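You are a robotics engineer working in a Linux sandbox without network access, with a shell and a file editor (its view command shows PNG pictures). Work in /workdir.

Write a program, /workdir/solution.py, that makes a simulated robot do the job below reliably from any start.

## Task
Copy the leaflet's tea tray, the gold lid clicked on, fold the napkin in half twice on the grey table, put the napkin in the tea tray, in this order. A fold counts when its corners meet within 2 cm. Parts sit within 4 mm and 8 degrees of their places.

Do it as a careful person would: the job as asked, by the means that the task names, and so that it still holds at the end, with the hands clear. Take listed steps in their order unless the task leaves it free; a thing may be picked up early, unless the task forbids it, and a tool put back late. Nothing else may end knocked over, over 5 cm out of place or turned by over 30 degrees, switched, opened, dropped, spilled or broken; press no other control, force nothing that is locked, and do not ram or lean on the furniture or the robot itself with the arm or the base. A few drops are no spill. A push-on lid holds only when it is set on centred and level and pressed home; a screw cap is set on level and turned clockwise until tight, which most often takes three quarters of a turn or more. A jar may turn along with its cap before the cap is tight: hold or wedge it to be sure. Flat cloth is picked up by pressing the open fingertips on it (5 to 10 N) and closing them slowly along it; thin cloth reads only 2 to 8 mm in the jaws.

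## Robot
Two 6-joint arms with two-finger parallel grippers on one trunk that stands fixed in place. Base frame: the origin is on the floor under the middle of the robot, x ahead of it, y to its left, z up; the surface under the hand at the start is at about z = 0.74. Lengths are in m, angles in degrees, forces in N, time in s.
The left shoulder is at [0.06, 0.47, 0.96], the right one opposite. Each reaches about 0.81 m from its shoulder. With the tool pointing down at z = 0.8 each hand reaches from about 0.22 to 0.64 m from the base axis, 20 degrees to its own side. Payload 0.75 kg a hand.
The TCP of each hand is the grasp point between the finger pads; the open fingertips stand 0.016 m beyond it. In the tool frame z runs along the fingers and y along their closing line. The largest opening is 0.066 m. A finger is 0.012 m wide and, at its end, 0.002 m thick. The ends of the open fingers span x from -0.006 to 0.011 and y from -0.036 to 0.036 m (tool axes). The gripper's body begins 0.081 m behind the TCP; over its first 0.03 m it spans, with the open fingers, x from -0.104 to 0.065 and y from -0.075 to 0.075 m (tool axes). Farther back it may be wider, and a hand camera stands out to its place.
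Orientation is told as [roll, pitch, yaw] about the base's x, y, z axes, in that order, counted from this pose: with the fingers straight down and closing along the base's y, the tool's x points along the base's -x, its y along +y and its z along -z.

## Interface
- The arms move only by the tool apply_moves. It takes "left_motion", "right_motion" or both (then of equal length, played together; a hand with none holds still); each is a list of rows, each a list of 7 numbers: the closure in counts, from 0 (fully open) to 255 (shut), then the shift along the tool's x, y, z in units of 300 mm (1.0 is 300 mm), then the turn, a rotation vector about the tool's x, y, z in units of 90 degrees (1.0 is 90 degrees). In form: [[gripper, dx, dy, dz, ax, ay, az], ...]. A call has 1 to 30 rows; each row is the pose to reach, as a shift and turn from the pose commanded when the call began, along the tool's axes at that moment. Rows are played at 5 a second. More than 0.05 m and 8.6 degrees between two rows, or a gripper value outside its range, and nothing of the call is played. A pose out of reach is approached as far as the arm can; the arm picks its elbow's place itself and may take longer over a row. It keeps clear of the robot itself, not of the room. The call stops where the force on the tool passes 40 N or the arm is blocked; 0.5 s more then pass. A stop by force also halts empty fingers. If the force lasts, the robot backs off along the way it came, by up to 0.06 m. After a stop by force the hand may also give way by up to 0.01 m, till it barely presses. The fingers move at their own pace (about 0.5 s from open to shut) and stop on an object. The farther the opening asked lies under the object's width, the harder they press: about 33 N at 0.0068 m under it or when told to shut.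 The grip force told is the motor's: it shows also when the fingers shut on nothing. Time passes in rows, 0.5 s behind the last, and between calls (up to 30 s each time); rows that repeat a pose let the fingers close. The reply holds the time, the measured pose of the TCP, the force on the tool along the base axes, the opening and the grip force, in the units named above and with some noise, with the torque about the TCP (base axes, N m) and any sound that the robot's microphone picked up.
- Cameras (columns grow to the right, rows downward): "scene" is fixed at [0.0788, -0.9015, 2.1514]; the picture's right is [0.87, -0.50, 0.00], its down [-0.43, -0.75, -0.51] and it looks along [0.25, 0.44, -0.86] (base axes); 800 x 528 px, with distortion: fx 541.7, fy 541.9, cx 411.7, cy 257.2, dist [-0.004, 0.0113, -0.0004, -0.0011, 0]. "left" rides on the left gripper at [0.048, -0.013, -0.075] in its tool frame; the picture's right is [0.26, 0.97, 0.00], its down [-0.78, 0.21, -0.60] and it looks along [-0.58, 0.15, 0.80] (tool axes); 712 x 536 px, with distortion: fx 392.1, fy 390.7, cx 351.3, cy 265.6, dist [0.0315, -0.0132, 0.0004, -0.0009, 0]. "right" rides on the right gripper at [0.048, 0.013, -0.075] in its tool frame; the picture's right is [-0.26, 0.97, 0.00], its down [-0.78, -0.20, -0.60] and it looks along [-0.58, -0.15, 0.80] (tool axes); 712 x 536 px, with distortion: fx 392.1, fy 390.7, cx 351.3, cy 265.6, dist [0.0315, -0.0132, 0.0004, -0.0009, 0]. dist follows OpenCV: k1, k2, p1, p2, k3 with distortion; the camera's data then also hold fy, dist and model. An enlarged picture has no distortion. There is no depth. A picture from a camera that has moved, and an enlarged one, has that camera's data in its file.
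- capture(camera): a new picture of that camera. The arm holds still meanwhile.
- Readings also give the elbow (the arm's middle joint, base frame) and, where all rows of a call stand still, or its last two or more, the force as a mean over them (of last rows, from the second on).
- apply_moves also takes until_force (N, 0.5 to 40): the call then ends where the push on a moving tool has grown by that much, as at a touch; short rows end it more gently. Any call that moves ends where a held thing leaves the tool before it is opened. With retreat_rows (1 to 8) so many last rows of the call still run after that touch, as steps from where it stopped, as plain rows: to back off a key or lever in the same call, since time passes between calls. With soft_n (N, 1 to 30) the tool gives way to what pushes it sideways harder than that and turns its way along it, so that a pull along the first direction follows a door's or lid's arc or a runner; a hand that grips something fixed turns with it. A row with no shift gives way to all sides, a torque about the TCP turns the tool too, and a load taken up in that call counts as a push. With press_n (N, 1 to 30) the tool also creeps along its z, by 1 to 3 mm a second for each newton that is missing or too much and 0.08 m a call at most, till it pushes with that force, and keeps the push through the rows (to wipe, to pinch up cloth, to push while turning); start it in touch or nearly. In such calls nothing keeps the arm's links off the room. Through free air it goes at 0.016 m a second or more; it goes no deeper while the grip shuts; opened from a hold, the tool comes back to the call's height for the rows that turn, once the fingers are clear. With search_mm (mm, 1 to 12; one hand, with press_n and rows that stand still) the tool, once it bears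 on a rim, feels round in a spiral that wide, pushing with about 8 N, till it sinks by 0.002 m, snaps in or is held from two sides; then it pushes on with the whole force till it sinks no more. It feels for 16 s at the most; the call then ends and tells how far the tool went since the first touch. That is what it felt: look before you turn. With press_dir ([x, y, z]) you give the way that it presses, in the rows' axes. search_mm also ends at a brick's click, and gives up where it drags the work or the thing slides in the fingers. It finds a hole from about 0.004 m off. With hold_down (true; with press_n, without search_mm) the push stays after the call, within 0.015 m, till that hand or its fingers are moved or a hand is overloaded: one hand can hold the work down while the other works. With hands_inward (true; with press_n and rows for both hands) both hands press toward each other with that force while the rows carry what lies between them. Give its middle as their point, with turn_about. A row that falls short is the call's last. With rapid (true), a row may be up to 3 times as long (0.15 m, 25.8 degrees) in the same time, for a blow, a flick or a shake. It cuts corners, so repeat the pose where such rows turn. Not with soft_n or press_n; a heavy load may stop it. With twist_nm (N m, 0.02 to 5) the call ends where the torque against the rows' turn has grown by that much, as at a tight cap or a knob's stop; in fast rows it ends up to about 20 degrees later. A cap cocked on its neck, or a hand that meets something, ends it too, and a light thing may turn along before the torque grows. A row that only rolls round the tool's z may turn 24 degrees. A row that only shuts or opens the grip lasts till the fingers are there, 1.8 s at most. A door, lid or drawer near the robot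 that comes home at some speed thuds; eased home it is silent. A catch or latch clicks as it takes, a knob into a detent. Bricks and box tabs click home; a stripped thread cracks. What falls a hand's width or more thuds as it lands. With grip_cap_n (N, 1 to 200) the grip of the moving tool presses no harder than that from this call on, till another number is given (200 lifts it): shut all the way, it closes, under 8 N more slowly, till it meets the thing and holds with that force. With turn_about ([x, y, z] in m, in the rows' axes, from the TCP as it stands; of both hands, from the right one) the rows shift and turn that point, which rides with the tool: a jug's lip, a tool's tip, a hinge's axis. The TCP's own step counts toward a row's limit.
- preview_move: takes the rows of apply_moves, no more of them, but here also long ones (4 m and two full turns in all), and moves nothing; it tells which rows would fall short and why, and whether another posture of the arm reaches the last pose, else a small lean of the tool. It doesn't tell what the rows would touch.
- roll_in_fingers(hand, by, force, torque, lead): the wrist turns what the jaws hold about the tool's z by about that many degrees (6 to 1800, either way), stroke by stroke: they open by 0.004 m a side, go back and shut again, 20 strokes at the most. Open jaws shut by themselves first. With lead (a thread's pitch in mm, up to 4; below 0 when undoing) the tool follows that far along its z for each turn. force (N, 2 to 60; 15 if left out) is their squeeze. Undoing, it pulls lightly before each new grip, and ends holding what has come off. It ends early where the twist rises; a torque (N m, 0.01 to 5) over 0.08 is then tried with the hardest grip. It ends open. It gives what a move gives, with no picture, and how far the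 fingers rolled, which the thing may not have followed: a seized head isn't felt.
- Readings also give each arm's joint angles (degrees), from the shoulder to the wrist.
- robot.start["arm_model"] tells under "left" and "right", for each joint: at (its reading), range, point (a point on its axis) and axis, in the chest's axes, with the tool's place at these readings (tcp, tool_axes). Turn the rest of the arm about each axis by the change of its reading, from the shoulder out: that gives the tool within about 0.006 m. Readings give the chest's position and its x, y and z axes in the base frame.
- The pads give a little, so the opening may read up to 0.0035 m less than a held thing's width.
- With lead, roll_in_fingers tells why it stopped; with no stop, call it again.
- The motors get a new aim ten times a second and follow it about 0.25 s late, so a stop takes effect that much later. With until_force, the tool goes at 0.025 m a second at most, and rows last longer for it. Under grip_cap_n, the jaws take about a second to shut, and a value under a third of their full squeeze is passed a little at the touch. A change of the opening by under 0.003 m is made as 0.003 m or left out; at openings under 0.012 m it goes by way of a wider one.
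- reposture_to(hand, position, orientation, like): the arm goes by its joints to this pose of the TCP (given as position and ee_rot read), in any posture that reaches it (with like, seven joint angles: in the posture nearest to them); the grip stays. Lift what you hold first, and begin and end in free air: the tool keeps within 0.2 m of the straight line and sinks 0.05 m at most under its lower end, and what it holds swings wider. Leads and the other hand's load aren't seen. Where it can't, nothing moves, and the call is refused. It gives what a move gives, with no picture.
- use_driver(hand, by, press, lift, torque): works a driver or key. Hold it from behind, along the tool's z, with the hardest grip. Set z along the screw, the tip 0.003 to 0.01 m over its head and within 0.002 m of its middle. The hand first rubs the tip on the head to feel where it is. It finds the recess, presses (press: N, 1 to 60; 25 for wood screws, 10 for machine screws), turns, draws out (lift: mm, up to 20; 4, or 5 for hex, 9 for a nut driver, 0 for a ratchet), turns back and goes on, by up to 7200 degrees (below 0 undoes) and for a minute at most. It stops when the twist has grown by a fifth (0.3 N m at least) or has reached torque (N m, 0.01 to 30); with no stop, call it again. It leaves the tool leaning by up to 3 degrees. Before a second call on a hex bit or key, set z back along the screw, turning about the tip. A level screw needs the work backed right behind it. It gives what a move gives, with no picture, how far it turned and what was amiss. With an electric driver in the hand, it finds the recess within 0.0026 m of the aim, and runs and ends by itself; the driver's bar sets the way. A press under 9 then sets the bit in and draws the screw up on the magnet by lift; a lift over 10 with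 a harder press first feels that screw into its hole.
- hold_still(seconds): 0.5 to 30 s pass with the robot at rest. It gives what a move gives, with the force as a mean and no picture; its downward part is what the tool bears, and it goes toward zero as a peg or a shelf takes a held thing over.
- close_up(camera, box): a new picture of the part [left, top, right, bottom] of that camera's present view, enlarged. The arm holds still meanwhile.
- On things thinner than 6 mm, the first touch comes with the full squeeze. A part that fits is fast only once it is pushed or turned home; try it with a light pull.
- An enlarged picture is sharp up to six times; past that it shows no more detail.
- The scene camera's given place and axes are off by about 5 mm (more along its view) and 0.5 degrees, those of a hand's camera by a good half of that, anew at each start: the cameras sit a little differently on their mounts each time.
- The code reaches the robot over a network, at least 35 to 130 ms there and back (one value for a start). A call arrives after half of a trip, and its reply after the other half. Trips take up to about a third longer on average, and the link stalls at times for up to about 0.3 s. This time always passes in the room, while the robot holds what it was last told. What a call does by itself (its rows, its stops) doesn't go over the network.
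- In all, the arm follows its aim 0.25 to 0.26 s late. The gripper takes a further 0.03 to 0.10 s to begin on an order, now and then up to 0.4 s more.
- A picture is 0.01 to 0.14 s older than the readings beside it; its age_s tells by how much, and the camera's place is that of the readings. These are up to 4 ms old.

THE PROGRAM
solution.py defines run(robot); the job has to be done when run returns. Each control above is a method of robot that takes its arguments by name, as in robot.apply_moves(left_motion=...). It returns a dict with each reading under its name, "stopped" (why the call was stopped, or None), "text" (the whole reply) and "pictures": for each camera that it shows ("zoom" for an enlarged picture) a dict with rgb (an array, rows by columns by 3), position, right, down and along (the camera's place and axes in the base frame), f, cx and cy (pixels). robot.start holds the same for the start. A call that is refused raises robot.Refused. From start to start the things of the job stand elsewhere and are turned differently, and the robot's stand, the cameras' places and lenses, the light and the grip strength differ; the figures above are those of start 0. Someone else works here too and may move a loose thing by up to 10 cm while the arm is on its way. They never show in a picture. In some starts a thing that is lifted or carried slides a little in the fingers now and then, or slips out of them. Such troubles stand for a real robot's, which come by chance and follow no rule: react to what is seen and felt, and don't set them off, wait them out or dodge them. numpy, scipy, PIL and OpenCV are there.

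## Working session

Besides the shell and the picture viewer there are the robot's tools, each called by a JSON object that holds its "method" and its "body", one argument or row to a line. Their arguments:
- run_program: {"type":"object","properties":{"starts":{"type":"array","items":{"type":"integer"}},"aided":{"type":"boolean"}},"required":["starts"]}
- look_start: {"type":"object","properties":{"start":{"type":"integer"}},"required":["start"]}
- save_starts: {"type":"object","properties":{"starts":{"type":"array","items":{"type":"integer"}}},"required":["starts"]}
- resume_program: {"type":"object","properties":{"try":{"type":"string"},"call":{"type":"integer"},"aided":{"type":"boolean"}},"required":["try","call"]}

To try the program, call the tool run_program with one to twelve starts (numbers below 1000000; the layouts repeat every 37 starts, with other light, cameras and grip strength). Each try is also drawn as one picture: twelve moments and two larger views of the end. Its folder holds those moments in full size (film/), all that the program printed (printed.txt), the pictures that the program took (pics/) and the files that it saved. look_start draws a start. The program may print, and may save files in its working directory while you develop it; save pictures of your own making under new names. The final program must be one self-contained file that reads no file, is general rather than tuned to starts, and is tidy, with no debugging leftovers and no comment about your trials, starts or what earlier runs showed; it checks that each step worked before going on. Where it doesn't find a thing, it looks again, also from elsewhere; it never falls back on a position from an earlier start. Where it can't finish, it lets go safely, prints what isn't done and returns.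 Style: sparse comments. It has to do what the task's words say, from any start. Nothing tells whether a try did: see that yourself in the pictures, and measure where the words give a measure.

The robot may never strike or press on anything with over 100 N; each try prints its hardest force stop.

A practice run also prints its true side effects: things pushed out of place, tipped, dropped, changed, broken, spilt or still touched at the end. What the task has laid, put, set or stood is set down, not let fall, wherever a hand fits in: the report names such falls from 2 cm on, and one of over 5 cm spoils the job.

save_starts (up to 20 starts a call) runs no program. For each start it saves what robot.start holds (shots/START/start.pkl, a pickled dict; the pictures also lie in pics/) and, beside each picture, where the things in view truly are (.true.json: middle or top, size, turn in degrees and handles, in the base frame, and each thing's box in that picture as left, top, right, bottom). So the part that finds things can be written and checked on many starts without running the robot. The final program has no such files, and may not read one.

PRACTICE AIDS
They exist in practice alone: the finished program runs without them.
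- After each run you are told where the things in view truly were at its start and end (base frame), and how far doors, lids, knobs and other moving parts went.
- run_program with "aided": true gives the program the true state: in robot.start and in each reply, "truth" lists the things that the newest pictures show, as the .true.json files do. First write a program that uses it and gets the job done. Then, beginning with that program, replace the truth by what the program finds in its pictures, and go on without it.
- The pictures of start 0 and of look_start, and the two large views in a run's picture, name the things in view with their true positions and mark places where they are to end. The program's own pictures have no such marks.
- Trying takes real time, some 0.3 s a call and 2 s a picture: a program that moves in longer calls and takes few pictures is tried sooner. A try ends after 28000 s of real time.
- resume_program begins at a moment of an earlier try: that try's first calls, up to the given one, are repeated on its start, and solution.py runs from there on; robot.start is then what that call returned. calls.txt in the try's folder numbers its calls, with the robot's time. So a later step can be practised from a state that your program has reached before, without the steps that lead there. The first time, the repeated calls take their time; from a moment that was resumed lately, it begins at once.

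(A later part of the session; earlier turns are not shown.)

```bash
cd /workdir; cat src/a_kin.py; cat src/b_see.py
```

```text
import cv2
import numpy as np
from scipy.optimize import least_squares
from scipy.spatial.transform import Rotation

UP = np.array([0.0, 0.0, 1.0])
DOWN_AXES = np.diag([-1.0, 1.0, -1.0])
SHOULDER = {"left": np.array([0.06, 0.47, 0.96]), "right": np.array([0.06, -0.47, 0.96])}
UPPER_ARM, FOREARM, HAND = np.array([0.0595, 0.0, 0.3]), 0.3, 0.2
JOINT_LOW = np.radians([-170, -100, 14, -170, 8, -170])
JOINT_HIGH = np.radians([170, 68, 172, 170, 122, 170])
REACH, FULL_OPENING = 0.598, 0.066
BIAS_SPREAD = 0.03
STIFFNESS = np.array([216.0, 216, 216, 72, 72, 72])
PINCH = np.array([0.0035, 0.0, 0.015])


class Trouble(Exception):
    """A step did not work, and may be tried again."""


class Slipped(Trouble):
    """A part is neither in the fingers nor where it should be."""


class GiveUp(Exception):
    """The job cannot be finished."""


def norm(v):
    return np.linalg.norm(v, axis=-1)


def unit(v):
    return v / (norm(v)[..., None] + 1e-12)


def at(xy, z):
    return np.array([xy[0], xy[1], z])


def cross(a, b):
    return a[..., 0] * b[..., 1] - a[..., 1] * b[..., 0]


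def compose(outer, inner):
    return outer[0] + outer[1] @ inner[0], outer[1] @ inner[1]


def relative(frame, pose):
    return frame[1].T @ (pose[0] - frame[0]), frame[1].T @ pose[1]


def swing(a, b):
    """The shortest turn that takes direction a to b."""
    normal = np.cross(a, b)
    return turn(unit(normal if norm(normal) > 1e-9 else np.array([1.0, 0, 0])) * np.arctan2(norm(normal), a @ b))


def axes_about(axis):
    return swing(UP, axis)


def turn(vector):
    return cv2.Rodrigues(np.asarray(vector, float))[0]


def turn_vector(matrix):
    return Rotation.from_matrix(matrix).as_rotvec()


def about_y(a):
    return turn([0, a, 0])


def about_z(a):
    return turn([0, 0, a])


def hand_axes(heading, lean=0.0, spin=0.0):
    """Tool axes with the fingers leaning from straight down toward the heading (degrees)."""
    a, b, c = np.radians([heading, lean, spin])
    return about_z(a) @ about_y(-b) @ about_z(c) @ DOWN_AXES


def forward(side, q):
    upper = about_z(q[0]) @ about_y(q[1])
    fore = upper @ about_y(q[2])
    axes = fore @ about_z(q[3]) @ about_y(q[4]) @ about_z(q[5])
    return SHOULDER[side] + upper @ UPPER_ARM + FOREARM * fore[:, 2] + HAND * axes[:, 2], axes


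def joint_axes(side, q):
    """A point on each joint's axis, and the axes."""
    frames = [about_z(q[0])]
    for about, angle in zip((about_y, about_y, about_z, about_y, about_z), q[1:]):
        frames.append(frames[-1] @ about(angle))
    elbow = SHOULDER[side] + frames[1] @ UPPER_ARM
    wrist = elbow + FOREARM * frames[2][:, 2]
    return np.array([SHOULDER[side]] * 2 + [elbow] * 2 + [wrist] * 2), np.array([f[:, i] for f, i in zip(frames, (2, 1, 1, 2, 1, 2))])


def inverse(side, place, axes):
    wrist = place - HAND * axes[:, 2] - SHOULDER[side]
    span, upper, crook = norm(wrist), norm(UPPER_ARM), np.arctan2(UPPER_ARM[0], UPPER_ARM[2])
    rise = np.arccos(np.clip((upper ** 2 + span ** 2 - FOREARM ** 2) / (2 * upper * span), -1, 1))
    bend = np.arccos(np.clip((span ** 2 - upper ** 2 - FOREARM ** 2) / (2 * upper * FOREARM), -1, 1))
    q = [np.arctan2(wrist[1], wrist[0]), np.arctan2(norm(wrist[:2]), wrist[2]) - rise - crook, bend + crook]
    m = (about_z(q[0]) @ about_y(q[1] + q[2])).T @ axes
    return np.array(q + [np.arctan2(m[1, 2], m[0, 2]), np.arccos(np.clip(m[2, 2], -1, 1)), np.arctan2(m[2, 1], -m[2, 0])])


def joint_slack(q):
    """How far each joint's aim lies from the joint under gravity, and the half width of its friction band."""
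    upper, fore, hand = np.sin([q[1] + 0.196, q[1] + q[2], q[1] + q[2] + q[4]])
    shoulder = 0.92 * upper + 0.6 * fore + 0.14 * hand
    sag = [0, -shoulder, -0.6 * fore - 0.1 * hand, 0, -0.4 * hand, 0]
    band = [0.26, 0.1 + 0.57 * abs(shoulder), 0.52, 0.2, 0.2, 0.35]
    return np.radians(sag), np.radians(band)


class Kind:
    """A round part. In mm: its profile (radius, height), its rings (radius, height, dip toward the eye) and the height
    of the fingertips on it. Then the limits of its top's looks, as View.looks gives them, and how clearly its edges show."""

    def __init__(self, name, profile, rings, grasp, looks, clarity=1.0):
        self.name, self.looks, self.clarity = name, np.array(looks), clarity
        self.radii, self.heights = np.array(profile).T / 1000
        self.rings = np.array(rings) / 1000
        self.height, self.radius = self.heights[-1], self.radii.max()
        self.grasp = grasp / 1000
        self.width = 2 * self.radius_at(self.grasp + np.arange(0, 0.012, 0.001)).max()

    def radius_at(self, heights):
        return np.interp(heights, self.heights, self.radii)

    def depth(self, place, axis, points):
        """How deep points lie in the part; below 0 outside it."""
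        offsets = points - place
        z = offsets @ axis
        r = np.sqrt(np.maximum((offsets ** 2).sum(-1) - z ** 2, 0))
        return np.minimum(self.radius_at(z) - r, np.minimum(z, self.height - z))

    def hides(self, place, axis, points, eye, margin):
        rays = unit(eye - points)
        nearest = ((place + axis * self.height / 2 - points) * rays).sum(-1)
        steps = np.clip(nearest[:, None] + np.linspace(-0.045, 0.045, 46), 0.001, norm(eye - points)[:, None])
        return self.depth(place, axis, points[:, None] + steps[..., None] * rays[:, None]).max(1) > -margin

    def edges(self, place, axes, eye):
        axis = axes[:, 2]
        height = (eye - place) @ axis
        out = eye - place - height * axis
        u = unit(out)
        v = np.cross(axis, u)
        a = np.linspace(0, 2 * np.pi, 48, endpoint=False)[:, None]
        points = [r * (np.cos(a) * u + np.sin(a) * v) + (z - sag * np.cos(a)) * axis for r, z, sag in self.rings]
        tangents = [np.cos(a) * v - np.sin(a) * u] * len(points)
        z = np.arange(0.003, self.height - 0.003, 0.0002)
        r, slope = self.radius_at(z), (self.radius_at(z + 0.002) - self.radius_at(z - 0.002)) / 0.004
        cosine = np.clip((r + slope * (height - z)) / (norm(out) + 1e-9), -1, 1)
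        run = np.cumsum(np.hypot(r * np.gradient(np.arccos(cosine)), 0.0002 * norm(unit(eye - place) @ axes[:, :2]))) // 0.003
        keep = (np.diff(run, prepend=0) > 0) & (abs(cosine) < 1) & (abs(slope) < 0.42)
        z, r, slope, cosine = (x[keep, None] for x in (z, r, slope, cosine))
        for side in (1, -1):
            outward = cosine * u + side * np.sqrt(1 - cosine ** 2) * v
            points.append(r * outward + z * axis)
            tangents.append(axis + slope * outward)
        points, tangents = place + np.vstack(points), np.vstack(tangents)
        seen = ~self.hides(place, axis, points, eye, -0.0007)
        return points[seen], tangents[seen]


CUP = Kind("cup", [(20, 0), (21, 1), (21.5, 12), (23.3, 20), (26.6, 31), (27, 40), (26.9, 53), (26, 54)],
           [(27, 53.5, 0), (23.8, 53.6, 0.1), (21.1, 0.7, -0.4)],
           34, [(-0.38, 0.03), (-0.38, -0.03), (-1.35, 0.15), (-2.2, -0.45)])
POT = Kind("honey pot", [(20, 0), (20.9, 1), (21.2, 12), (22.7, 18), (25.8, 32), (25.1, 45), (19.5, 63), (20.7, 74), (20.3, 75)],
           [(20.9, 74.3, 0.1), (17.8, 74.7, 0.6), (20.5, 0.7, -0.4)],
           31, [(-0.04, 0.2), (-0.21, 0.03), (-1.2, 0.5), (-2.2, -0.5)], 0.78)
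CADDY = Kind("caddy", [(25, 0), (25, 56), (23.3, 56.1), (23.3, 66), (22.5, 67)],
             [(23, 66, -0.6), (20.4, 67.2, 0.3), (24.9, 56, 0.3), (24.9, 0.4, -0.4)],
             38, [(0.11, 0.44), (-0.49, -0.14), (-1.7, -0.55), (-2.2, 0)])
GOLD_LID = Kind("gold lid", [(26, 0), (25.9, 15), (25, 16)],
                [(25, 15.8, 0), (25.8, 0.2, 0.2)],
                7.5, [(-0.05, 0.45), (-1.4, -0.43), (-1.1, 0.9), (-0.7, 0.2)])
POT_LID = Kind("pot lid", [(14, 0), (14, 6.9), (22.5, 7), (22.5, 9.5), (7.1, 12.5), (7.5, 19), (7.9, 26), (5, 29)],
               [(22.8, 8.4, 0.5)],
               16, [(-0.1, 0.18), (-0.12, 0.12), (0.14, 0.9), (-0.55, 0.15)])
STRAINER = Kind("strainer", [(16.5, 0), (22.5, 25.9), (28.5, 26), (28.5, 29)],
                [(28.4, 28.9, 0), (21.6, 29, 0), (16, 0.3, -0.3)],
                21, [(-0.07, 0.16), (-0.1, 0.13), (-0.9, 0.4), (-1.25, 0.05)])
PARTS = [CUP, CUP, STRAINER, POT, CADDY, POT_LID, GOLD_LID]

TABLE_Z, TRAY_HEIGHT, SOCKET_DEPTH = 0.74, 0.018, 0.012
TRAY_TINT = np.array([0.7, 0.6, -0.5])
TRAY_HALF = np.array([0.16, 0.15])
BASIN = np.array([[-0.153, -0.143], [0.066, 0.143]])
SOCKETS = np.array([[0.113, 0.105, 0.0225], [0.113, 0.035, 0.0225], [0.113, -0.035, 0.0225], [0.113, -0.105, 0.026]])


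def box_corners(low, high):
    return np.array([[low[0], low[1]], [high[0], low[1]], [high[0], high[1]], [low[0], high[1]]])


def tray_edges(place, axes, eye):
    """The tray's outline, basin and sockets, each running with the bright wood on its left."""
    eye = axes.T @ (eye - place)
    points, tangents = [], []
    for corners, outer in ((box_corners(-TRAY_HALF, TRAY_HALF), True), (box_corners(*BASIN)[::-1], False)):
        for a, b in zip(corners, np.roll(corners, -1, 0)):
            side_shows = outer and cross(b - a, eye[:2] - a) < 0
            line = a + np.linspace(0.02, 0.98, 56)[:, None] * (b - a)
            points.append(np.c_[line, np.full(56, 0 if side_shows else TRAY_HEIGHT)])
            tangents.append(np.tile(at(unit(b - a), 0), (56, 1)))
    a = np.linspace(0, 2 * np.pi, 40, endpoint=False)
    for x, y, r in SOCKETS:
        points.append(np.c_[x + r * np.cos(a), y + r * np.sin(a), 0 * a + TRAY_HEIGHT])
        tangents.append(np.c_[np.sin(a), -np.cos(a), 0 * a])
    return place + np.vstack(points) @ axes.T, np.vstack(tangents) @ axes.T


def finger_edges(opening):
    """The fingers' outline in the tool frame, running with the finger on its right."""
    tip_back, tip_front = np.array([-1.23, -0.1, 15]), np.array([8.55, -0.1, 15])
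    lines = [(tip_back, tip_front, 8, 0.15, 0.85), ([8.55, 2.27, 15], [15.73, 17.03, -20], 20, 0.04, 0.75),
             ([-17.39, 4.37, -30], tip_back, 24, 0, 0.96)]
    points, tangents = [], []
    for side in (1, -1):
        for a, b, count, begin, end in lines:
            a, b = ((np.array(p) / 1000 + [0, opening / 2, 0]) * [1, side, 1] for p in (a, b))
            points.append(a + np.linspace(begin, end, count)[:, None] * (b - a))
            tangents.append(np.tile(unit(b - a) * side, (count, 1)))
    return np.vstack(points), np.vstack(tangents)


class Fit:
    """Where a model's edges lie in a picture, and what share of them was found there."""

    def __init__(self, place, axes, kind=None):
        self.place, self.axes, self.axis, self.kind = place, axes, axes[:, 2], kind
        self.share = self.count = self.in_view = self.score = 0


class View:
    """A picture of a hand's camera, without its distortion, placed by the arm's calibration."""

    FINGER = np.array([[-1.2, -0.1, 15], [8.6, -0.1, 15], [8.6, 2.3, 15], [14.5, 14.5, -14], [21, 29, -40], [5, 45, -60],
                       [-28.2, 7.4, -60]]) / 1000

    def __init__(self, picture, arm):
        self.arm, self.joints, self.opening = arm, arm.joints(), arm.read("opening")
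        self.f, self.centre = picture["f"], np.array([picture["cx"], picture["cy"]])
        lens = np.array([[self.f, 0, picture["cx"]], [0, self.f, picture["cy"]], [0, 0, 1]])
        given = lens * [[1, 1, 1], [1, picture.get("fy", self.f) / self.f, 1], [1, 1, 1]]
        size = picture["rgb"].shape[1::-1]
        maps = cv2.initUndistortRectifyMap(given, np.array(picture.get("dist", [0] * 5), float), None, lens, size, cv2.CV_32FC1)
        rgb = cv2.remap(picture["rgb"], *maps, cv2.INTER_CUBIC, borderMode=cv2.BORDER_REPLICATE)
        self.rgb = cv2.GaussianBlur(rgb.astype(np.float32), (0, 0), 0.8)
        self.update()

    def update(self):
        self.tool = forward(self.arm.side, self.joints + self.arm.bias)
        self.eye, self.axes = compose(self.tool, self.arm.camera)
        hidden = np.zeros(self.rgb.shape[:2], np.uint8)
        for side in (1, -1):
            corners = (self.FINGER + [0, self.opening / 2, 0]) * [1, side, 1]
            cv2.fillPoly(hidden, [np.round(self.project(self.tool[0] + corners @ self.tool[1].T)).astype(np.int32)], 1)
        self.clear = cv2.dilate(hidden, np.ones((9, 9), np.uint8)) == 0
        self.clear[:3] = self.clear[-3:] = self.clear[:, :3] = self.clear[:, -3:] = False

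    def project(self, points):
        local = (points - self.eye) @ self.axes
        return np.clip(local[..., :2] / np.maximum(local[..., 2:], 0.003) * self.f + self.centre, -9000, 9000)

    def sample(self, pixels):
        flat = pixels.reshape(len(pixels), -1, 2).astype(np.float32)
        return cv2.remap(self.rgb, flat, None, cv2.INTER_LINEAR, borderMode=cv2.BORDER_REPLICATE).reshape(*pixels.shape[:-1], 3)

    def shows(self, pixels):
        spots = np.clip(np.round(pixels).astype(int), 0, np.array(self.clear.shape[::-1]) - 1)
        return self.clear[spots[..., 1], spots[..., 0]]

    def unhidden(self, points, things, margin=0.002):
        seen = self.shows(self.project(points))
        for thing in things:
            if seen.any():
                seen[seen] = ~thing.kind.hides(thing.place, thing.axis, points[seen], self.eye, margin)
        return seen

    def steps_across(self, pixels, normals, reach, tint):
        """Edge strength (0 to 1) at half-pixel steps along the normals, and each peak's exact offset."""
        offsets = np.arange(-2 * reach - 3, 2 * reach + 4) / 2
        spots = pixels[:, None] + offsets[:, None] * normals[:, None]
        along = normals[:, None, ::-1] * [1, -1]
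        before, after = self.sample(spots - 1.5 * along), self.sample(spots + 1.5 * along)
        colours = (before + after + self.sample(spots)) / 3
        change = colours[:, 4:] - colours[:, :-4]
        size = norm(change) if tint is None else np.maximum(change @ tint, 0)
        left, middle, right = size[:, :-2], size[:, 1:-1], size[:, 2:]
        peak = (middle >= left) & (middle > right) & self.shows(spots[:, 3:-3])
        contrast = np.maximum(middle - 0.8 * norm(after - before)[:, 3:-3], 0) / (colours[:, 3:-3].mean(2) + 60)
        exact = offsets[3:-3] + 0.25 * (left - right) / np.minimum(left - 2 * middle + right, -1e-6)
        return peak * contrast ** 2 / (contrast ** 2 + 0.045 ** 2), exact

    def fit(self, edges, place, axes, spread, things=(), tint=None, pivot=0.0):
        """Lays a model's edges on the picture's: a random search within the spread (3 shifts, 3 turns), then least squares."""
        spread, change = np.array(spread, float), np.zeros(6)
        middle = place + pivot * axes[:, 2]
        draws = np.random.default_rng(0).normal(size=(2500, 6)) * spread
        draws[0] = 0
        for scale in (1, 0.5, 0.25, 0.1, 0, 0, 0, 0):
            rotation = turn(change[3:])
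            fit = Fit(middle + change[:3] + rotation @ (place - middle), rotation @ axes)
            points, tangents = edges(fit.place, fit.axes, self.eye)
            seen = self.unhidden(points, things)
            if seen.sum() < 12:
                return fit
            points, tangents = points[seen], tangents[seen]
            pixels = self.project(points)
            normals = unit(self.project(points + 1e-4 * tangents) - pixels)[:, ::-1] * [1, -1]
            moves = [*np.eye(3), *(np.cross(e, points - middle - change[:3]) for e in np.eye(3))]
            slopes = np.array([((self.project(points + 1e-5 * m) - pixels) * normals).sum(1) for m in moves]).T / 1e-5
            if scale:
                shifts = (scale * draws @ slopes.T).astype(np.float32)
                reach = int(min(2.5 * shifts.std(0).max(), 90)) + 3
                strength = self.steps_across(pixels, normals, reach, tint)[0]
                slack = max(0.22 * shifts.std(), 0.7)
                soft = strength.copy()
                for k in range(1, int(4 * slack) + 1):
                    near = strength * np.exp(-(k / 2 / slack) ** 2 / 2)
                    soft[:, k:] = np.maximum(soft[:, k:], near[:, :-k])
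                    soft[:, :-k] = np.maximum(soft[:, :-k], near[:, k:])
                soft[:, [0, -1]] = 0
                scores = soft[np.arange(len(points)), np.clip(np.round(2 * (shifts + reach)).astype(int), 0, 4 * reach)].mean(1)
                change += scale * draws[np.argmax(scores - 0.006 * (((change + scale * draws) / (spread + 1e-9)) ** 2).sum(1))]
            else:
                strength, exact = self.steps_across(pixels, normals, 3, tint)
                best = np.arange(len(points)), np.argmax(strength * np.exp(-(np.arange(-6, 7) / 5) ** 2), 1)
                strength, misses = strength[best], np.clip(exact[best], -4, 4)
                weights = 0.5 * strength / (1 + (misses / 0.8) ** 2)
                prior = np.diag(1 / (spread + 1e-6) ** 2)
                change += np.linalg.solve(slopes.T * weights @ slopes + prior, slopes.T @ (weights * misses) - prior @ change)
        fit.share, fit.count, fit.in_view = np.mean(strength * np.exp(-(misses / 1.5) ** 2)), len(points), seen.mean()
        return fit

    def fit_part(self, kind, place, axis, spread, things=()):
        fit = self.fit(kind.edges, place, axes_about(axis), spread, things, pivot=kind.rings[0][1])
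        fit.kind, fit.share = kind, fit.share / kind.clarity
        return fit

    def fit_tray(self, place, axes, spread, things=()):
        return self.fit(tray_edges, place, axes, spread, things, TRAY_TINT)

    def fit_camera(self):
        """The camera's pose in the tool frame, from where the open fingers lie in the picture."""
        points, tangents = finger_edges(self.opening)
        self.clear[3:-3, 3:-3] = True
        fits = [self.fit(lambda place, axes, eye: (place + points @ axes.T, tangents @ axes.T), *self.tool,
                         [shift] * 3 + [0.004] * 3, tint=np.full(3, 0.6), pivot=-0.075) for shift in (0.003, 0.0045, 0.006, 0.008)]
        fit = next(fit for fit in fits if fit.share > max(other.share for other in fits) - 0.04)
        return relative((fit.place, fit.axes), (self.eye, self.axes)), fit.share

    def from_above(self, z, low, high, cell):
        """The picture laid on a level plane: the plane's points, their colours and which of them show."""
        x, y = np.meshgrid(np.arange(low[0], high[0], cell), np.arange(low[1], high[1], cell))
        points = np.dstack([x, y, np.full_like(x, z)])
        pixels = self.project(points)
        return points, self.sample(pixels), self.shows(pixels)

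    def likely_places(self, outlines, z, low, high, cell, blur, count):
        """Where on a level plane the picture's edges best follow one of the outlines (points and tangents about 0)."""
        border = max(abs(points).max() for points, _ in outlines) + cell
        points, colours, shown = self.from_above(z, np.subtract(low, border), np.add(high, border), cell)
        gy, gx = np.gradient(np.log(colours + 40), axis=(0, 1))
        energy = (gx ** 2 + gy ** 2).sum(2) + 0.025 ** 2
        fields = [cv2.GaussianBlur(f / energy * shown, (0, 0), blur / cell) for f in ((gy ** 2 - gx ** 2).sum(2), -2 * (gx * gy).sum(2))]
        half, scores = int(border / cell) + 1, []
        for outline, tangents in outlines:
            columns, rows = (np.round(outline[:, :2] / cell).astype(int) + half).T
            angles, score = 2 * np.arctan2(tangents[:, 1], tangents[:, 0]), 0
            for field, weights in zip(fields, (np.cos(angles), np.sin(angles))):
                kernel = np.zeros((2 * half + 1, 2 * half + 1), np.float32)
                np.add.at(kernel, (rows, columns), weights / len(outline))
                score = score + cv2.filter2D(field.astype(np.float32), -1, kernel, borderType=cv2.BORDER_CONSTANT)
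            scores.append(score * np.all((points[..., :2] >= low) & (points[..., :2] <= high), 2))
        best = np.max(scores, 0)
        peaks = np.argwhere((best > 0.08) & (best >= cv2.dilate(best, np.ones((13, 13), np.uint8))))
        peaks = sorted(map(tuple, peaks), key=lambda peak: -best[peak])[:count]
        return [(points[peak], np.argmax([score[peak] for score in scores])) for peak in peaks]

    def likely_parts(self, kind, low, high, z, count):
        a = np.linspace(0, 2 * np.pi, 120, endpoint=False)
        radius, height, _ = kind.rings[0]
        rings = [(np.c_[np.cos(a), np.sin(a)] * radius * scale, np.c_[-np.sin(a), np.cos(a)]) for scale in (0.88, 0.94, 1, 1.06)]
        return [p - height * UP for p, _ in self.likely_places(rings, z + height, low, high, 0.0015, 0.001, count)]

    def note_grey(self):
        """Keeps the table's colour, as this camera shows it."""
        _, colours, shown = self.from_above(TABLE_Z, (0.31, -0.42), (0.66, 0.52), 0.004)
        colours = colours[shown & (np.ptp(colours, axis=2) < 0.3 * colours.max(2)) & (colours.min(2) > 60)]
        if len(colours) > 900:
            self.arm.greys.append(np.median(colours, 0))
            self.arm.grey = np.median(self.arm.greys, 0)

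    def colours_on(self, fit, radii, height):
        a, r = (g.ravel()[:, None] for g in np.meshgrid(np.linspace(0, 6.1, 30), radii))
        pixels = self.project(fit.place + r * (np.cos(a) * fit.axes[:, 0] + np.sin(a) * fit.axes[:, 1]) + height * fit.axis)
        pixels = pixels[self.shows(pixels)]
        return self.sample(pixels) if len(pixels) else np.zeros((1, 3))

    def looks(self, kind, fit):
        """The top's log red/green, blue/green and brightness against the table, and its darkest tenth against its rim."""
        radius, height, _ = kind.rings[0]
        top, rim = self.colours_on(fit, radius * np.linspace(0.15, 0.7, 5), height), self.colours_on(fit, [radius - 0.0014], height)
        red, green, blue = np.log((np.median(top, 0) + 5) / (self.arm.grey + 5))
        return np.array([red - green, blue - green, green, np.log((np.percentile(top.mean(1), 10) + 5) / (np.median(rim.mean(1)) + 5))])

    def resembles(self, kind, fit):
        looks = self.looks(kind, fit)
        return bool(np.all((looks > kind.looks[:, 0]) & (looks < kind.looks[:, 1])))

    def find_parts(self, kinds, low, high, z, doubt, things=()):
        """The upright parts within an area, best first; doubt is how far the camera's tilt may be off."""
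        found = []
        for kind in kinds:
            for place in self.likely_parts(kind, low, high, z, 3 + int(9 * norm(np.subtract(high, low)))):
                if self.resembles_roughly(kind, place):
                    depth = 0.003 + 0.7 * doubt * norm(place - self.eye) + 0.004 * (z > TABLE_Z)
                    fit = self.fit_part(kind, place, UP, [0.004, 0.004, depth, doubt, doubt, 0], things)
                    fit.score = fit.share + 0.0008 * fit.count - 0.02 * ((fit.place[2] - z) / depth) ** 2
                    if fit.share > 0.52 and fit.score > 0.57 and fit.in_view > 0.55 and self.resembles(kind, fit):
                        found.append(fit)
        kept = []
        for fit in sorted(found, key=lambda fit: -fit.score):
            top = fit.place + fit.kind.rings[0][1] * fit.axis
            if all(norm(np.cross(unit(top - self.eye), other.place + other.kind.rings[0][1] * other.axis - self.eye)) > 0.025 for other in kept):
                kept.append(fit)
        return kept

    def resembles_roughly(self, kind, place):
        looks = self.looks(kind, Fit(place, np.eye(3)))[:2]
        return np.all((looks > kind.looks[:2, 0] - 0.1) & (looks < kind.looks[:2, 1] + 0.1))

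    def find_tray(self, doubt):
        yaws = np.radians(np.arange(-24, 25, 6))
        outlines = [tray_edges(np.zeros(3), about_z(yaw), UP) for yaw in yaws]
        spread = [0.008, 0.008, 0.3 * doubt, doubt, doubt, 0.04]
        fits = [self.fit_tray(at(place, TABLE_Z), about_z(yaws[i]), spread)
                for place, i in self.likely_places(outlines, TABLE_Z + TRAY_HEIGHT, (0.3, -0.7), (0.7, 0), 0.003, 0.005, 5)]
        return max(fits, key=lambda fit: (fit.share - 0.4) * fit.count, default=None)


class Thing:
    """A part or the tray at one resting place, with every look that the hands have had at it there."""

    def __init__(self, kind, z=TABLE_Z):
        self.kind, self.z, self.looks = kind, z, []
        self.mark = np.array([0, 0, kind.rings[0][1] if kind else TRAY_HEIGHT])
        self.place, self.axes, self.axis = np.zeros(3), np.eye(3), UP

    def seen(self, view, fit):
        self.looks.append((view.arm, view.joints, relative(view.tool, (fit.place + fit.axes @ self.mark, fit.axes))))
        self.place, self.axes, self.axis = fit.place, fit.axes, fit.axis

    def last_seen(self):
        """Its pose by the last look alone: right for that hand, near where it looked from."""
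        arm, joints, local = self.looks[-1]
        place, axes = compose(forward(arm.side, joints + arm.bias), local)
        return place - (axes @ self.mark if self.kind is None else self.mark), axes


def calibrate(arms, things):
    """Finds the joints' offsets with which all looks at each thing agree and put it level at its known height."""
    things = [thing for thing in things if thing.looks]
    for sweep in range(4):
        size = 12 + 3 * len(things)
        normal, pull = np.diag([1 / BIAS_SPREAD ** 2] * 12 + [1e-3] * (size - 12)), np.zeros(size)
        pull[:12] = -np.concatenate([arm.bias for arm in arms]) / BIAS_SPREAD ** 2
        for k, thing in enumerate(things):
            yaw = np.arctan2(thing.axes[1, 0], thing.axes[0, 0])
            for arm, joints, local in thing.looks:
                tool = forward(arm.side, joints + arm.bias)
                (place, axes), (eye, _) = compose(tool, local), compose(tool, arm.camera)
                points, pivots = joint_axes(arm.side, joints + arm.bias)
                slopes, first = np.zeros((6, size)), 6 * arms.index(arm)
                slopes[:, first:first + 6] = np.c_[np.cross(pivots, place - points), pivots].T
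                slopes[[0, 1, 5], 12 + 3 * k + np.arange(3)] = -1
                miss = np.r_[place - at(thing.place, thing.z + thing.mark[2]), turn_vector(axes @ about_z(-yaw))]
                distance, ray = norm(place - eye), unit(place - eye)
                across = 0.001 + 0.005 * distance
                weights = np.zeros((6, 6))
                weights[:3, :3] = np.linalg.inv(across ** 2 * np.eye(3) + np.outer(ray, ray) * (0.05 * distance ** 2) ** 2 * bool(thing.kind))
                weights[3:, 3:] = np.eye(3) / 0.007 ** 2 * (thing.kind is None)
                weights /= 1 + (miss @ weights @ miss / 12 if sweep else 0)
                normal += slopes.T @ weights @ slopes
                pull -= slopes.T @ weights @ miss
        change = np.linalg.solve(normal, pull)
        for i, arm in enumerate(arms):
            arm.bias = arm.bias + change[6 * i:6 * i + 6]
        for thing, (x, y, yaw) in zip(things, change[12:].reshape(-1, 3)):
            thing.place, thing.axis = at(thing.place[:2] + [x, y], thing.z), UP
            thing.axes = about_z(np.arctan2(thing.axes[1, 0], thing.axes[0, 0]) + yaw)
```

```bash
cd /workdir; cat src/c_arm.py; cat src/f_run.py; cat dev/rec.py
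```

```text
def hand_points(opening):
    """Points on the outside of the fingers, the camera and the gripper's body, in the tool frame."""
    points = []
    for s in (0, 0.006, 0.012, 0.02, 0.03, 0.04, 0.052, 0.065, 0.08):
        for x in np.linspace(-0.0012 - 0.36 * s, 0.0086 + 0.205 * s, 3):
            points += [(x, side * (opening / 2 + y), 0.015 - s) for side in (1, -1) for y in (0.1 * s, 0.0023 + 0.42 * s)]
    points += [(x, y, -0.07) for x in (0.035, 0.05, 0.065) for y in (-0.03, -0.01, 0.01, 0.03)]
    points += [(x, y, -0.081) for x in np.linspace(-0.104, 0.03, 7) for y in np.linspace(-0.075, 0.075, 7)]
    points += [(0.065, y, z) for y in np.linspace(-0.06, 0.06, 5) for z in (-0.081, -0.11, -0.14)]
    return np.array(points)


def body_points(kind):
    a, z = (g.ravel() for g in np.meshgrid(np.linspace(0, 2 * np.pi, 12, endpoint=False), np.linspace(0, kind.height, 4)))
    return np.c_[kind.radius * np.cos(a), kind.radius * np.sin(a), z]


class Arm:
    """One arm, moved in calibrated coordinates, with its joints' sag and friction fed forward."""

    STILL = np.radians([0.025, 0.025, 0.035, 0.08, 0.08, 0.25])

    def __init__(self, robot, readings, side):
        self.robot, self.readings, self.side = robot, readings, side
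        self.shoulder, self.outward = SHOULDER[side], 1 if side == "left" else -1
        s = self.outward
        sight = np.array([[0.256 * s, 0.967, 0], [-0.7755, 0.205 * s, -0.597], [-0.577, 0.153 * s, 0.802]]).T
        self.camera = np.array([0.048, -0.013 * s, -0.075]), turn(turn_vector(sight))
        self.bias = np.zeros(6)
        self.greys, self.grey = [], np.array([145.0, 150.0, 150.0])
        self.grip, self.held, self.snapped = 0.0, None, False
        self.aim, self.synced = None, False
        self.guess_aim()
        camera, share = View(robot.start["pictures"][side], self).fit_camera()
        if share > 0.6:
            self.camera = camera
        self.first = View(robot.start["pictures"][side], self)
        self.room = cv2.distanceTransform(self.first.clear.astype(np.uint8), cv2.DIST_L2, 3)

    def read(self, name):
        return self.readings[f"{self.side}_{name}"]

    def joints(self):
        axes = Rotation.from_euler("xyz", self.read("ee_rot"), degrees=True).as_matrix() @ DOWN_AXES
        return inverse(self.side, np.array(self.read("position")), axes)

    def pose(self):
        return forward(self.side, self.joints() + self.bias)

    def bearing(self, place):
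        return np.degrees(np.arctan2(place[1] - self.shoulder[1], place[0] - self.shoulder[0]))

    def span(self, place, axes):
        return norm(place - HAND * axes[:, 2] - self.shoulder)

    def reaches(self, place, axes, margin=0.0):
        if self.span(place, axes) > REACH - margin:
            return False
        q = inverse(self.side, place, axes)
        return bool(np.all(q > JOINT_LOW + 8 * margin) and np.all(q < JOINT_HIGH - 8 * margin))

    def drawn_in(self, place, axes):
        """The pose, pulled toward the shoulder if it is out of reach."""
        inward = at(unit((self.shoulder - place + HAND * axes[:, 2])[:2]), 0)
        for _ in range(300):
            if self.span(place, axes) < REACH - 0.001 and inverse(self.side, place, axes)[1] < JOINT_HIGH[1]:
                break
            place = place + 0.001 * inward
        return place, axes

    def tilted(self, tips, axes, toward, margin=0.004):
        """The fingertips' pose, tilted toward a direction as little as the reach needs."""
        pivot = np.cross(UP, at(toward, 0))
        turned = (turn(pivot * np.radians(angle)) @ axes for angle in sorted(range(-60, 61), key=abs))
        return tips, next((t for t in turned if self.reaches(tips - t @ PINCH, t, margin)), axes)

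    def margins(self, pose, points):
        """How far the points would show from the picture's border and the open fingers, at their own distance."""
        eye, axes = compose(pose, self.camera)
        local = (points - eye) @ axes
        spots = local[:, :2] / np.maximum(local[:, 2:], 0.01) * self.first.f + self.first.centre
        columns, rows = np.clip(spots, 0, np.array(self.room.shape[::-1]) - 1).astype(int).T
        return self.room[rows, columns] * norm(local) / self.first.f

    def note(self, reply):
        if "out of reach" in reply["text"]:
            reply["stopped"] = reply["stopped"] or "a pose was out of reach"
        self.snapped |= "snap" in str(reply.get("heard"))
        self.readings.update(reply)
        return reply

    def look(self):
        view = View(self.robot.capture(camera=self.side)["pictures"][self.side], self)
        view.note_grey()
        return view

    def guess_aim(self):
        q = self.joints()
        self.aim, self.synced = q + joint_slack(q)[0], False

    def resync(self):
        """Makes the commanded pose known again; only in free air."""
        if self.synced:
            return
        self.guess_aim()
        place, axes = forward(self.side, self.aim)
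        angles = Rotation.from_matrix(axes @ DOWN_AXES).as_euler("xyz", degrees=True)
        try:
            self.note(self.robot.reposture_to(hand=self.side, position=place.tolist(), orientation=angles.tolist(),
                                              like=self.read("joint angles")))
            self.synced = True
        except self.robot.Refused:
            pass

    def line(self, stops, step=0.036, start=None):
        """Poses along straight lines through the stops, one a row, slowing down at each stop."""
        place, axes = start or self.pose()
        poses = []
        for i, (goal, goal_axes) in enumerate(stops):
            rotation = turn_vector(goal_axes @ axes.T)
            count = int(np.ceil(max(norm(goal - place) / step, np.degrees(norm(rotation)) / 6.5) + 1e-6))
            shares = np.arange(1, count + 1) / count
            if norm(goal - place) / count > (0.004 if i == len(stops) - 1 else 0.016):
                shares = np.r_[0.35 / count, shares[:-1], 1 - 0.4 / count, 1 - 0.1 / count, 1]
            poses += [self.drawn_in(place + s * (goal - place), turn(s * rotation) @ axes) for s in shares]
            place, axes = goal, goal_axes
        return poses

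    def aims_for(self, poses, trim=False):
        q = self.joints()
        sag, band = joint_slack(q)
        lead = self.aim - q - sag
        excess = (lead - np.clip(lead, -band, band)) * trim
        aims, anchor, lead = [], q, np.zeros(6)
        for place, axes in poses:
            goal = inverse(self.side, place, axes) - self.bias
            moving = abs(goal - anchor) > self.STILL
            lead = np.where(moving, np.sign(goal - anchor), lead)
            anchor = np.where(moving, goal, anchor)
            sag, band = joint_slack(goal)
            aims.append(goal + sag + band * lead + excess * (excess * lead > 0))
        return aims

    def row_for(self, aim):
        shift, axes = relative(forward(self.side, self.aim), forward(self.side, aim))
        return [self.grip, *(shift / 0.3).tolist(), *(turn_vector(axes) / (np.pi / 2)).tolist()]

    def move(self, *stops, step=0.036, **options):
        return play({self: self.aims_for(self.line(stops, step))}, **options)

    def settle(self, place, axes, within=0.0007, tries=4):
        for _ in range(tries):
            if norm(self.pose()[0] - place) < within and norm(turn_vector(axes @ self.pose()[1].T)) < 0.012:
                break
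            play({self: self.aims_for(self.line([(place, axes)], 0.012), trim=True)})

    def creep_up(self, millimetres):
        place, axes = self.pose()
        play({self: self.aims_for([(place + step / 1000 * UP, axes) for step in range(1, millimetres + 1)])})

    def pressing_aim(self, force):
        """The aim at which the fingertips press straight down from where they are, driven by the shoulder alone."""
        q = self.joints()
        points, pivots = joint_axes(self.side, q + self.bias)
        sag, band = joint_slack(q)
        return q + sag - force * np.cross(pivots, self.tips() - points)[:, 2] / STIFFNESS + band * [0, 1, 0, 0, 0, 0]

    def tips(self):
        place, axes = self.pose()
        return place + axes @ PINCH

    def relax(self):
        """Stops pressing on whatever the hand touches."""
        q = self.joints()
        return play({self: [q + joint_slack(q)[0]]})

    def open_to(self, opening):
        self.grip = float(np.clip(255 * (1 - opening / FULL_OPENING), 0, 255))

    def set_opening(self, opening, **options):
        self.open_to(opening)
        return play({self: [self.aim]}, **options)

    def feel(self, rows, **options):
        """Plays rows under force control, after which the commanded pose is no longer known."""
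        reply = self.note(self.robot.apply_moves(**{f"{self.side}_motion": rows}, **options))
        self.guess_aim()
        return reply


def play(plans, **options):
    """Plays joint aims, a row each, for one arm or both."""
    arms = list(plans)
    steps = [np.array([arm.aim for arm in arms])]
    for i in range(max(len(aims) for aims in plans.values())):
        last, aims = steps[-1], np.array([plans[arm][min(i, len(plans[arm]) - 1)] for arm in arms])
        for count in range(1 + int(abs(aims - last).max() / 0.3), 99):
            between = np.linspace(last, aims, count + 1)
            changes = [relative(forward(arm.side, a[k]), forward(arm.side, b[k])) for k, arm in enumerate(arms) for a, b in zip(between, between[1:])]
            if all(norm(shift) < 0.047 and norm(turn_vector(axes)) < 0.14 for shift, axes in changes):
                break
        steps += list(between[1:])
    for begin in range(1, len(steps), 30):
        reply = send({arm: [aims[i] for aims in steps[begin:begin + 30]] for i, arm in enumerate(arms)}, **options)
        if reply["stopped"]:
            break
    return reply


def send(plans, openings=None, **options):
    """One call with the joint aims as they are, and with an opening for each row if these are given."""
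    rows = {f"{arm.side}_motion": [] for arm in plans}
    for arm, aims in plans.items():
        for i, aim in enumerate(aims):
            if openings is not None:
                arm.open_to(openings[i])
            rows[f"{arm.side}_motion"].append(arm.row_for(aim))
    reply = arm.note(arm.robot.apply_moves(**rows, **options))
    for arm, aims in plans.items():
        arm.aim = aims[-1]
        if reply["stopped"]:
            arm.guess_aim()
    return reply


def glide(stops, step):
    """Takes the fingertips of one hand, or of both in step, through stops: {arm: (fingertips, axes)}."""
    now = {arm: (arm.tips(), arm.pose()[1]) for arm in stops[0]}
    poses = {arm: [] for arm in now}
    for stop in stops:
        turns = {arm: turn_vector(stop[arm][1] @ now[arm][1].T) for arm in now}
        count = 1 + int(max(max(norm(stop[arm][0] - now[arm][0]) / step, np.degrees(norm(turns[arm])) / 4) for arm in now))
        shares = np.arange(1, count + 1) / count
        if stop is stops[-1]:
            shares = np.r_[shares[:-1], 1 - 0.4 / count, 1 - 0.1 / count, 1]
        for arm, (tips, axes) in now.items():
            for share in shares:
                turned = turn(share * turns[arm]) @ axes
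                poses[arm].append(arm.drawn_in(tips + share * (stop[arm][0] - tips) - turned @ PINCH, turned))
        now = stop
    return play({arm: arm.aims_for(poses[arm]) for arm in poses})


def press(forces):
    """Presses the fingertips straight down where they touch."""
    aims = {arm: arm.pressing_aim(force) for arm, force in forces.items()}
    return play({arm: [*np.linspace(arm.aim, aim, 4)[1:], aim] for arm, aim in aims.items()})


def clear_hands(bench):
    for arm in bench.arms:
        try:
            if arm.held:
                bench.put_aside(arm)
            arm.set_opening(FULL_OPENING)
            if arm.pose()[0][2] < 0.86:
                bench.back_off(arm, 0.06)
            bench.travel(arm, bench.rest_pose(arm))
        except (Trouble, arm.robot.Refused) as trouble:
            print(f"The {arm.side} hand could not be parked: {trouble}")


def run(robot):
    bench = Bench(robot)
    robot.bench = bench  #D
    napkin = Napkin(bench)
    steps = [("laying the tea tray", (bench.survey, napkin.find, bench.lay_tray)), ("the first fold", (napkin.fold_once,)),
             ("the second fold", (napkin.fold_again,)), ("putting the napkin in the tray", (napkin.put_in_tray,))]
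    try:
        while steps:
            for action in steps[0][1]:
                action()
            steps.pop(0)
    except (Trouble, GiveUp, robot.Refused) as trouble:
        print(f"Not done: {', '.join(name for name, _ in steps)}, because {trouble}.")
    clear_hands(bench)


import pickle, traceback
def LOG(*a): print(*a)
class Recorder:
    def __init__(s,robot):
        s.r=robot; s.start=robot.start; s.Refused=robot.Refused; s.last=dict(robot.start); s.log=[]; s.truth=robot.start.get('truth'); s.n=0; s.bench=None
        s.add('start',{},robot.start)
    def add(s,name,kw,r):
        d=dict(r); d['pictures']={c:dict(p,rgb=cv2.imencode('.png',p['rgb'])[1].tobytes()) for c,p in (r.get('pictures') or {}).items()}
        if s.bench: d['arms']={a.side:(a.bias.copy(),a.camera,a.grey,a.held and (a.held.kind.name,a.held.local)) for a in s.bench.arms}
        d['n']=s.n
        s.log.append((name,kw,d,{k:v for k,v in s.last.items() if k not in('pictures','text','truth','arm_model')}))
    def __getattr__(s,name):
        def f(**kw):
            s.n+=1
            r=getattr(s.r,name)(**kw); s.add(name,kw,r)
            if 'left_position' in r: s.last=r
            if r.get('truth'): s.truth=r['truth']
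            if r.get('stopped'): LOG('   call',s.n,'STOPPED',r['stopped'])
            for x in r.get('text','').split('\n'):
                if 'out of reach' in x or 'leant' in x: LOG('   call',s.n,'SHORT',x)
            for k in r:
                if 'sound' in k or 'heard' in k: LOG('   call',s.n,k,r[k])
            return r
        return f
    def mark(s,tag,data): s.log.append(('mark',tag,{'data':data},{}))
    def save(s): pickle.dump(s.log,open('log.pkl','wb'))
def run(robot):
    global LOG
    rec=Recorder(robot); out=open('log.txt','w')
    def LOG(*a): print('[%d %.0f]'%(rec.n,rec.last['time']),*a,file=out,flush=True)
    try: main(rec)
    except Exception: LOG(traceback.format_exc()); print(traceback.format_exc()[-600:])
    finally: rec.save()
```

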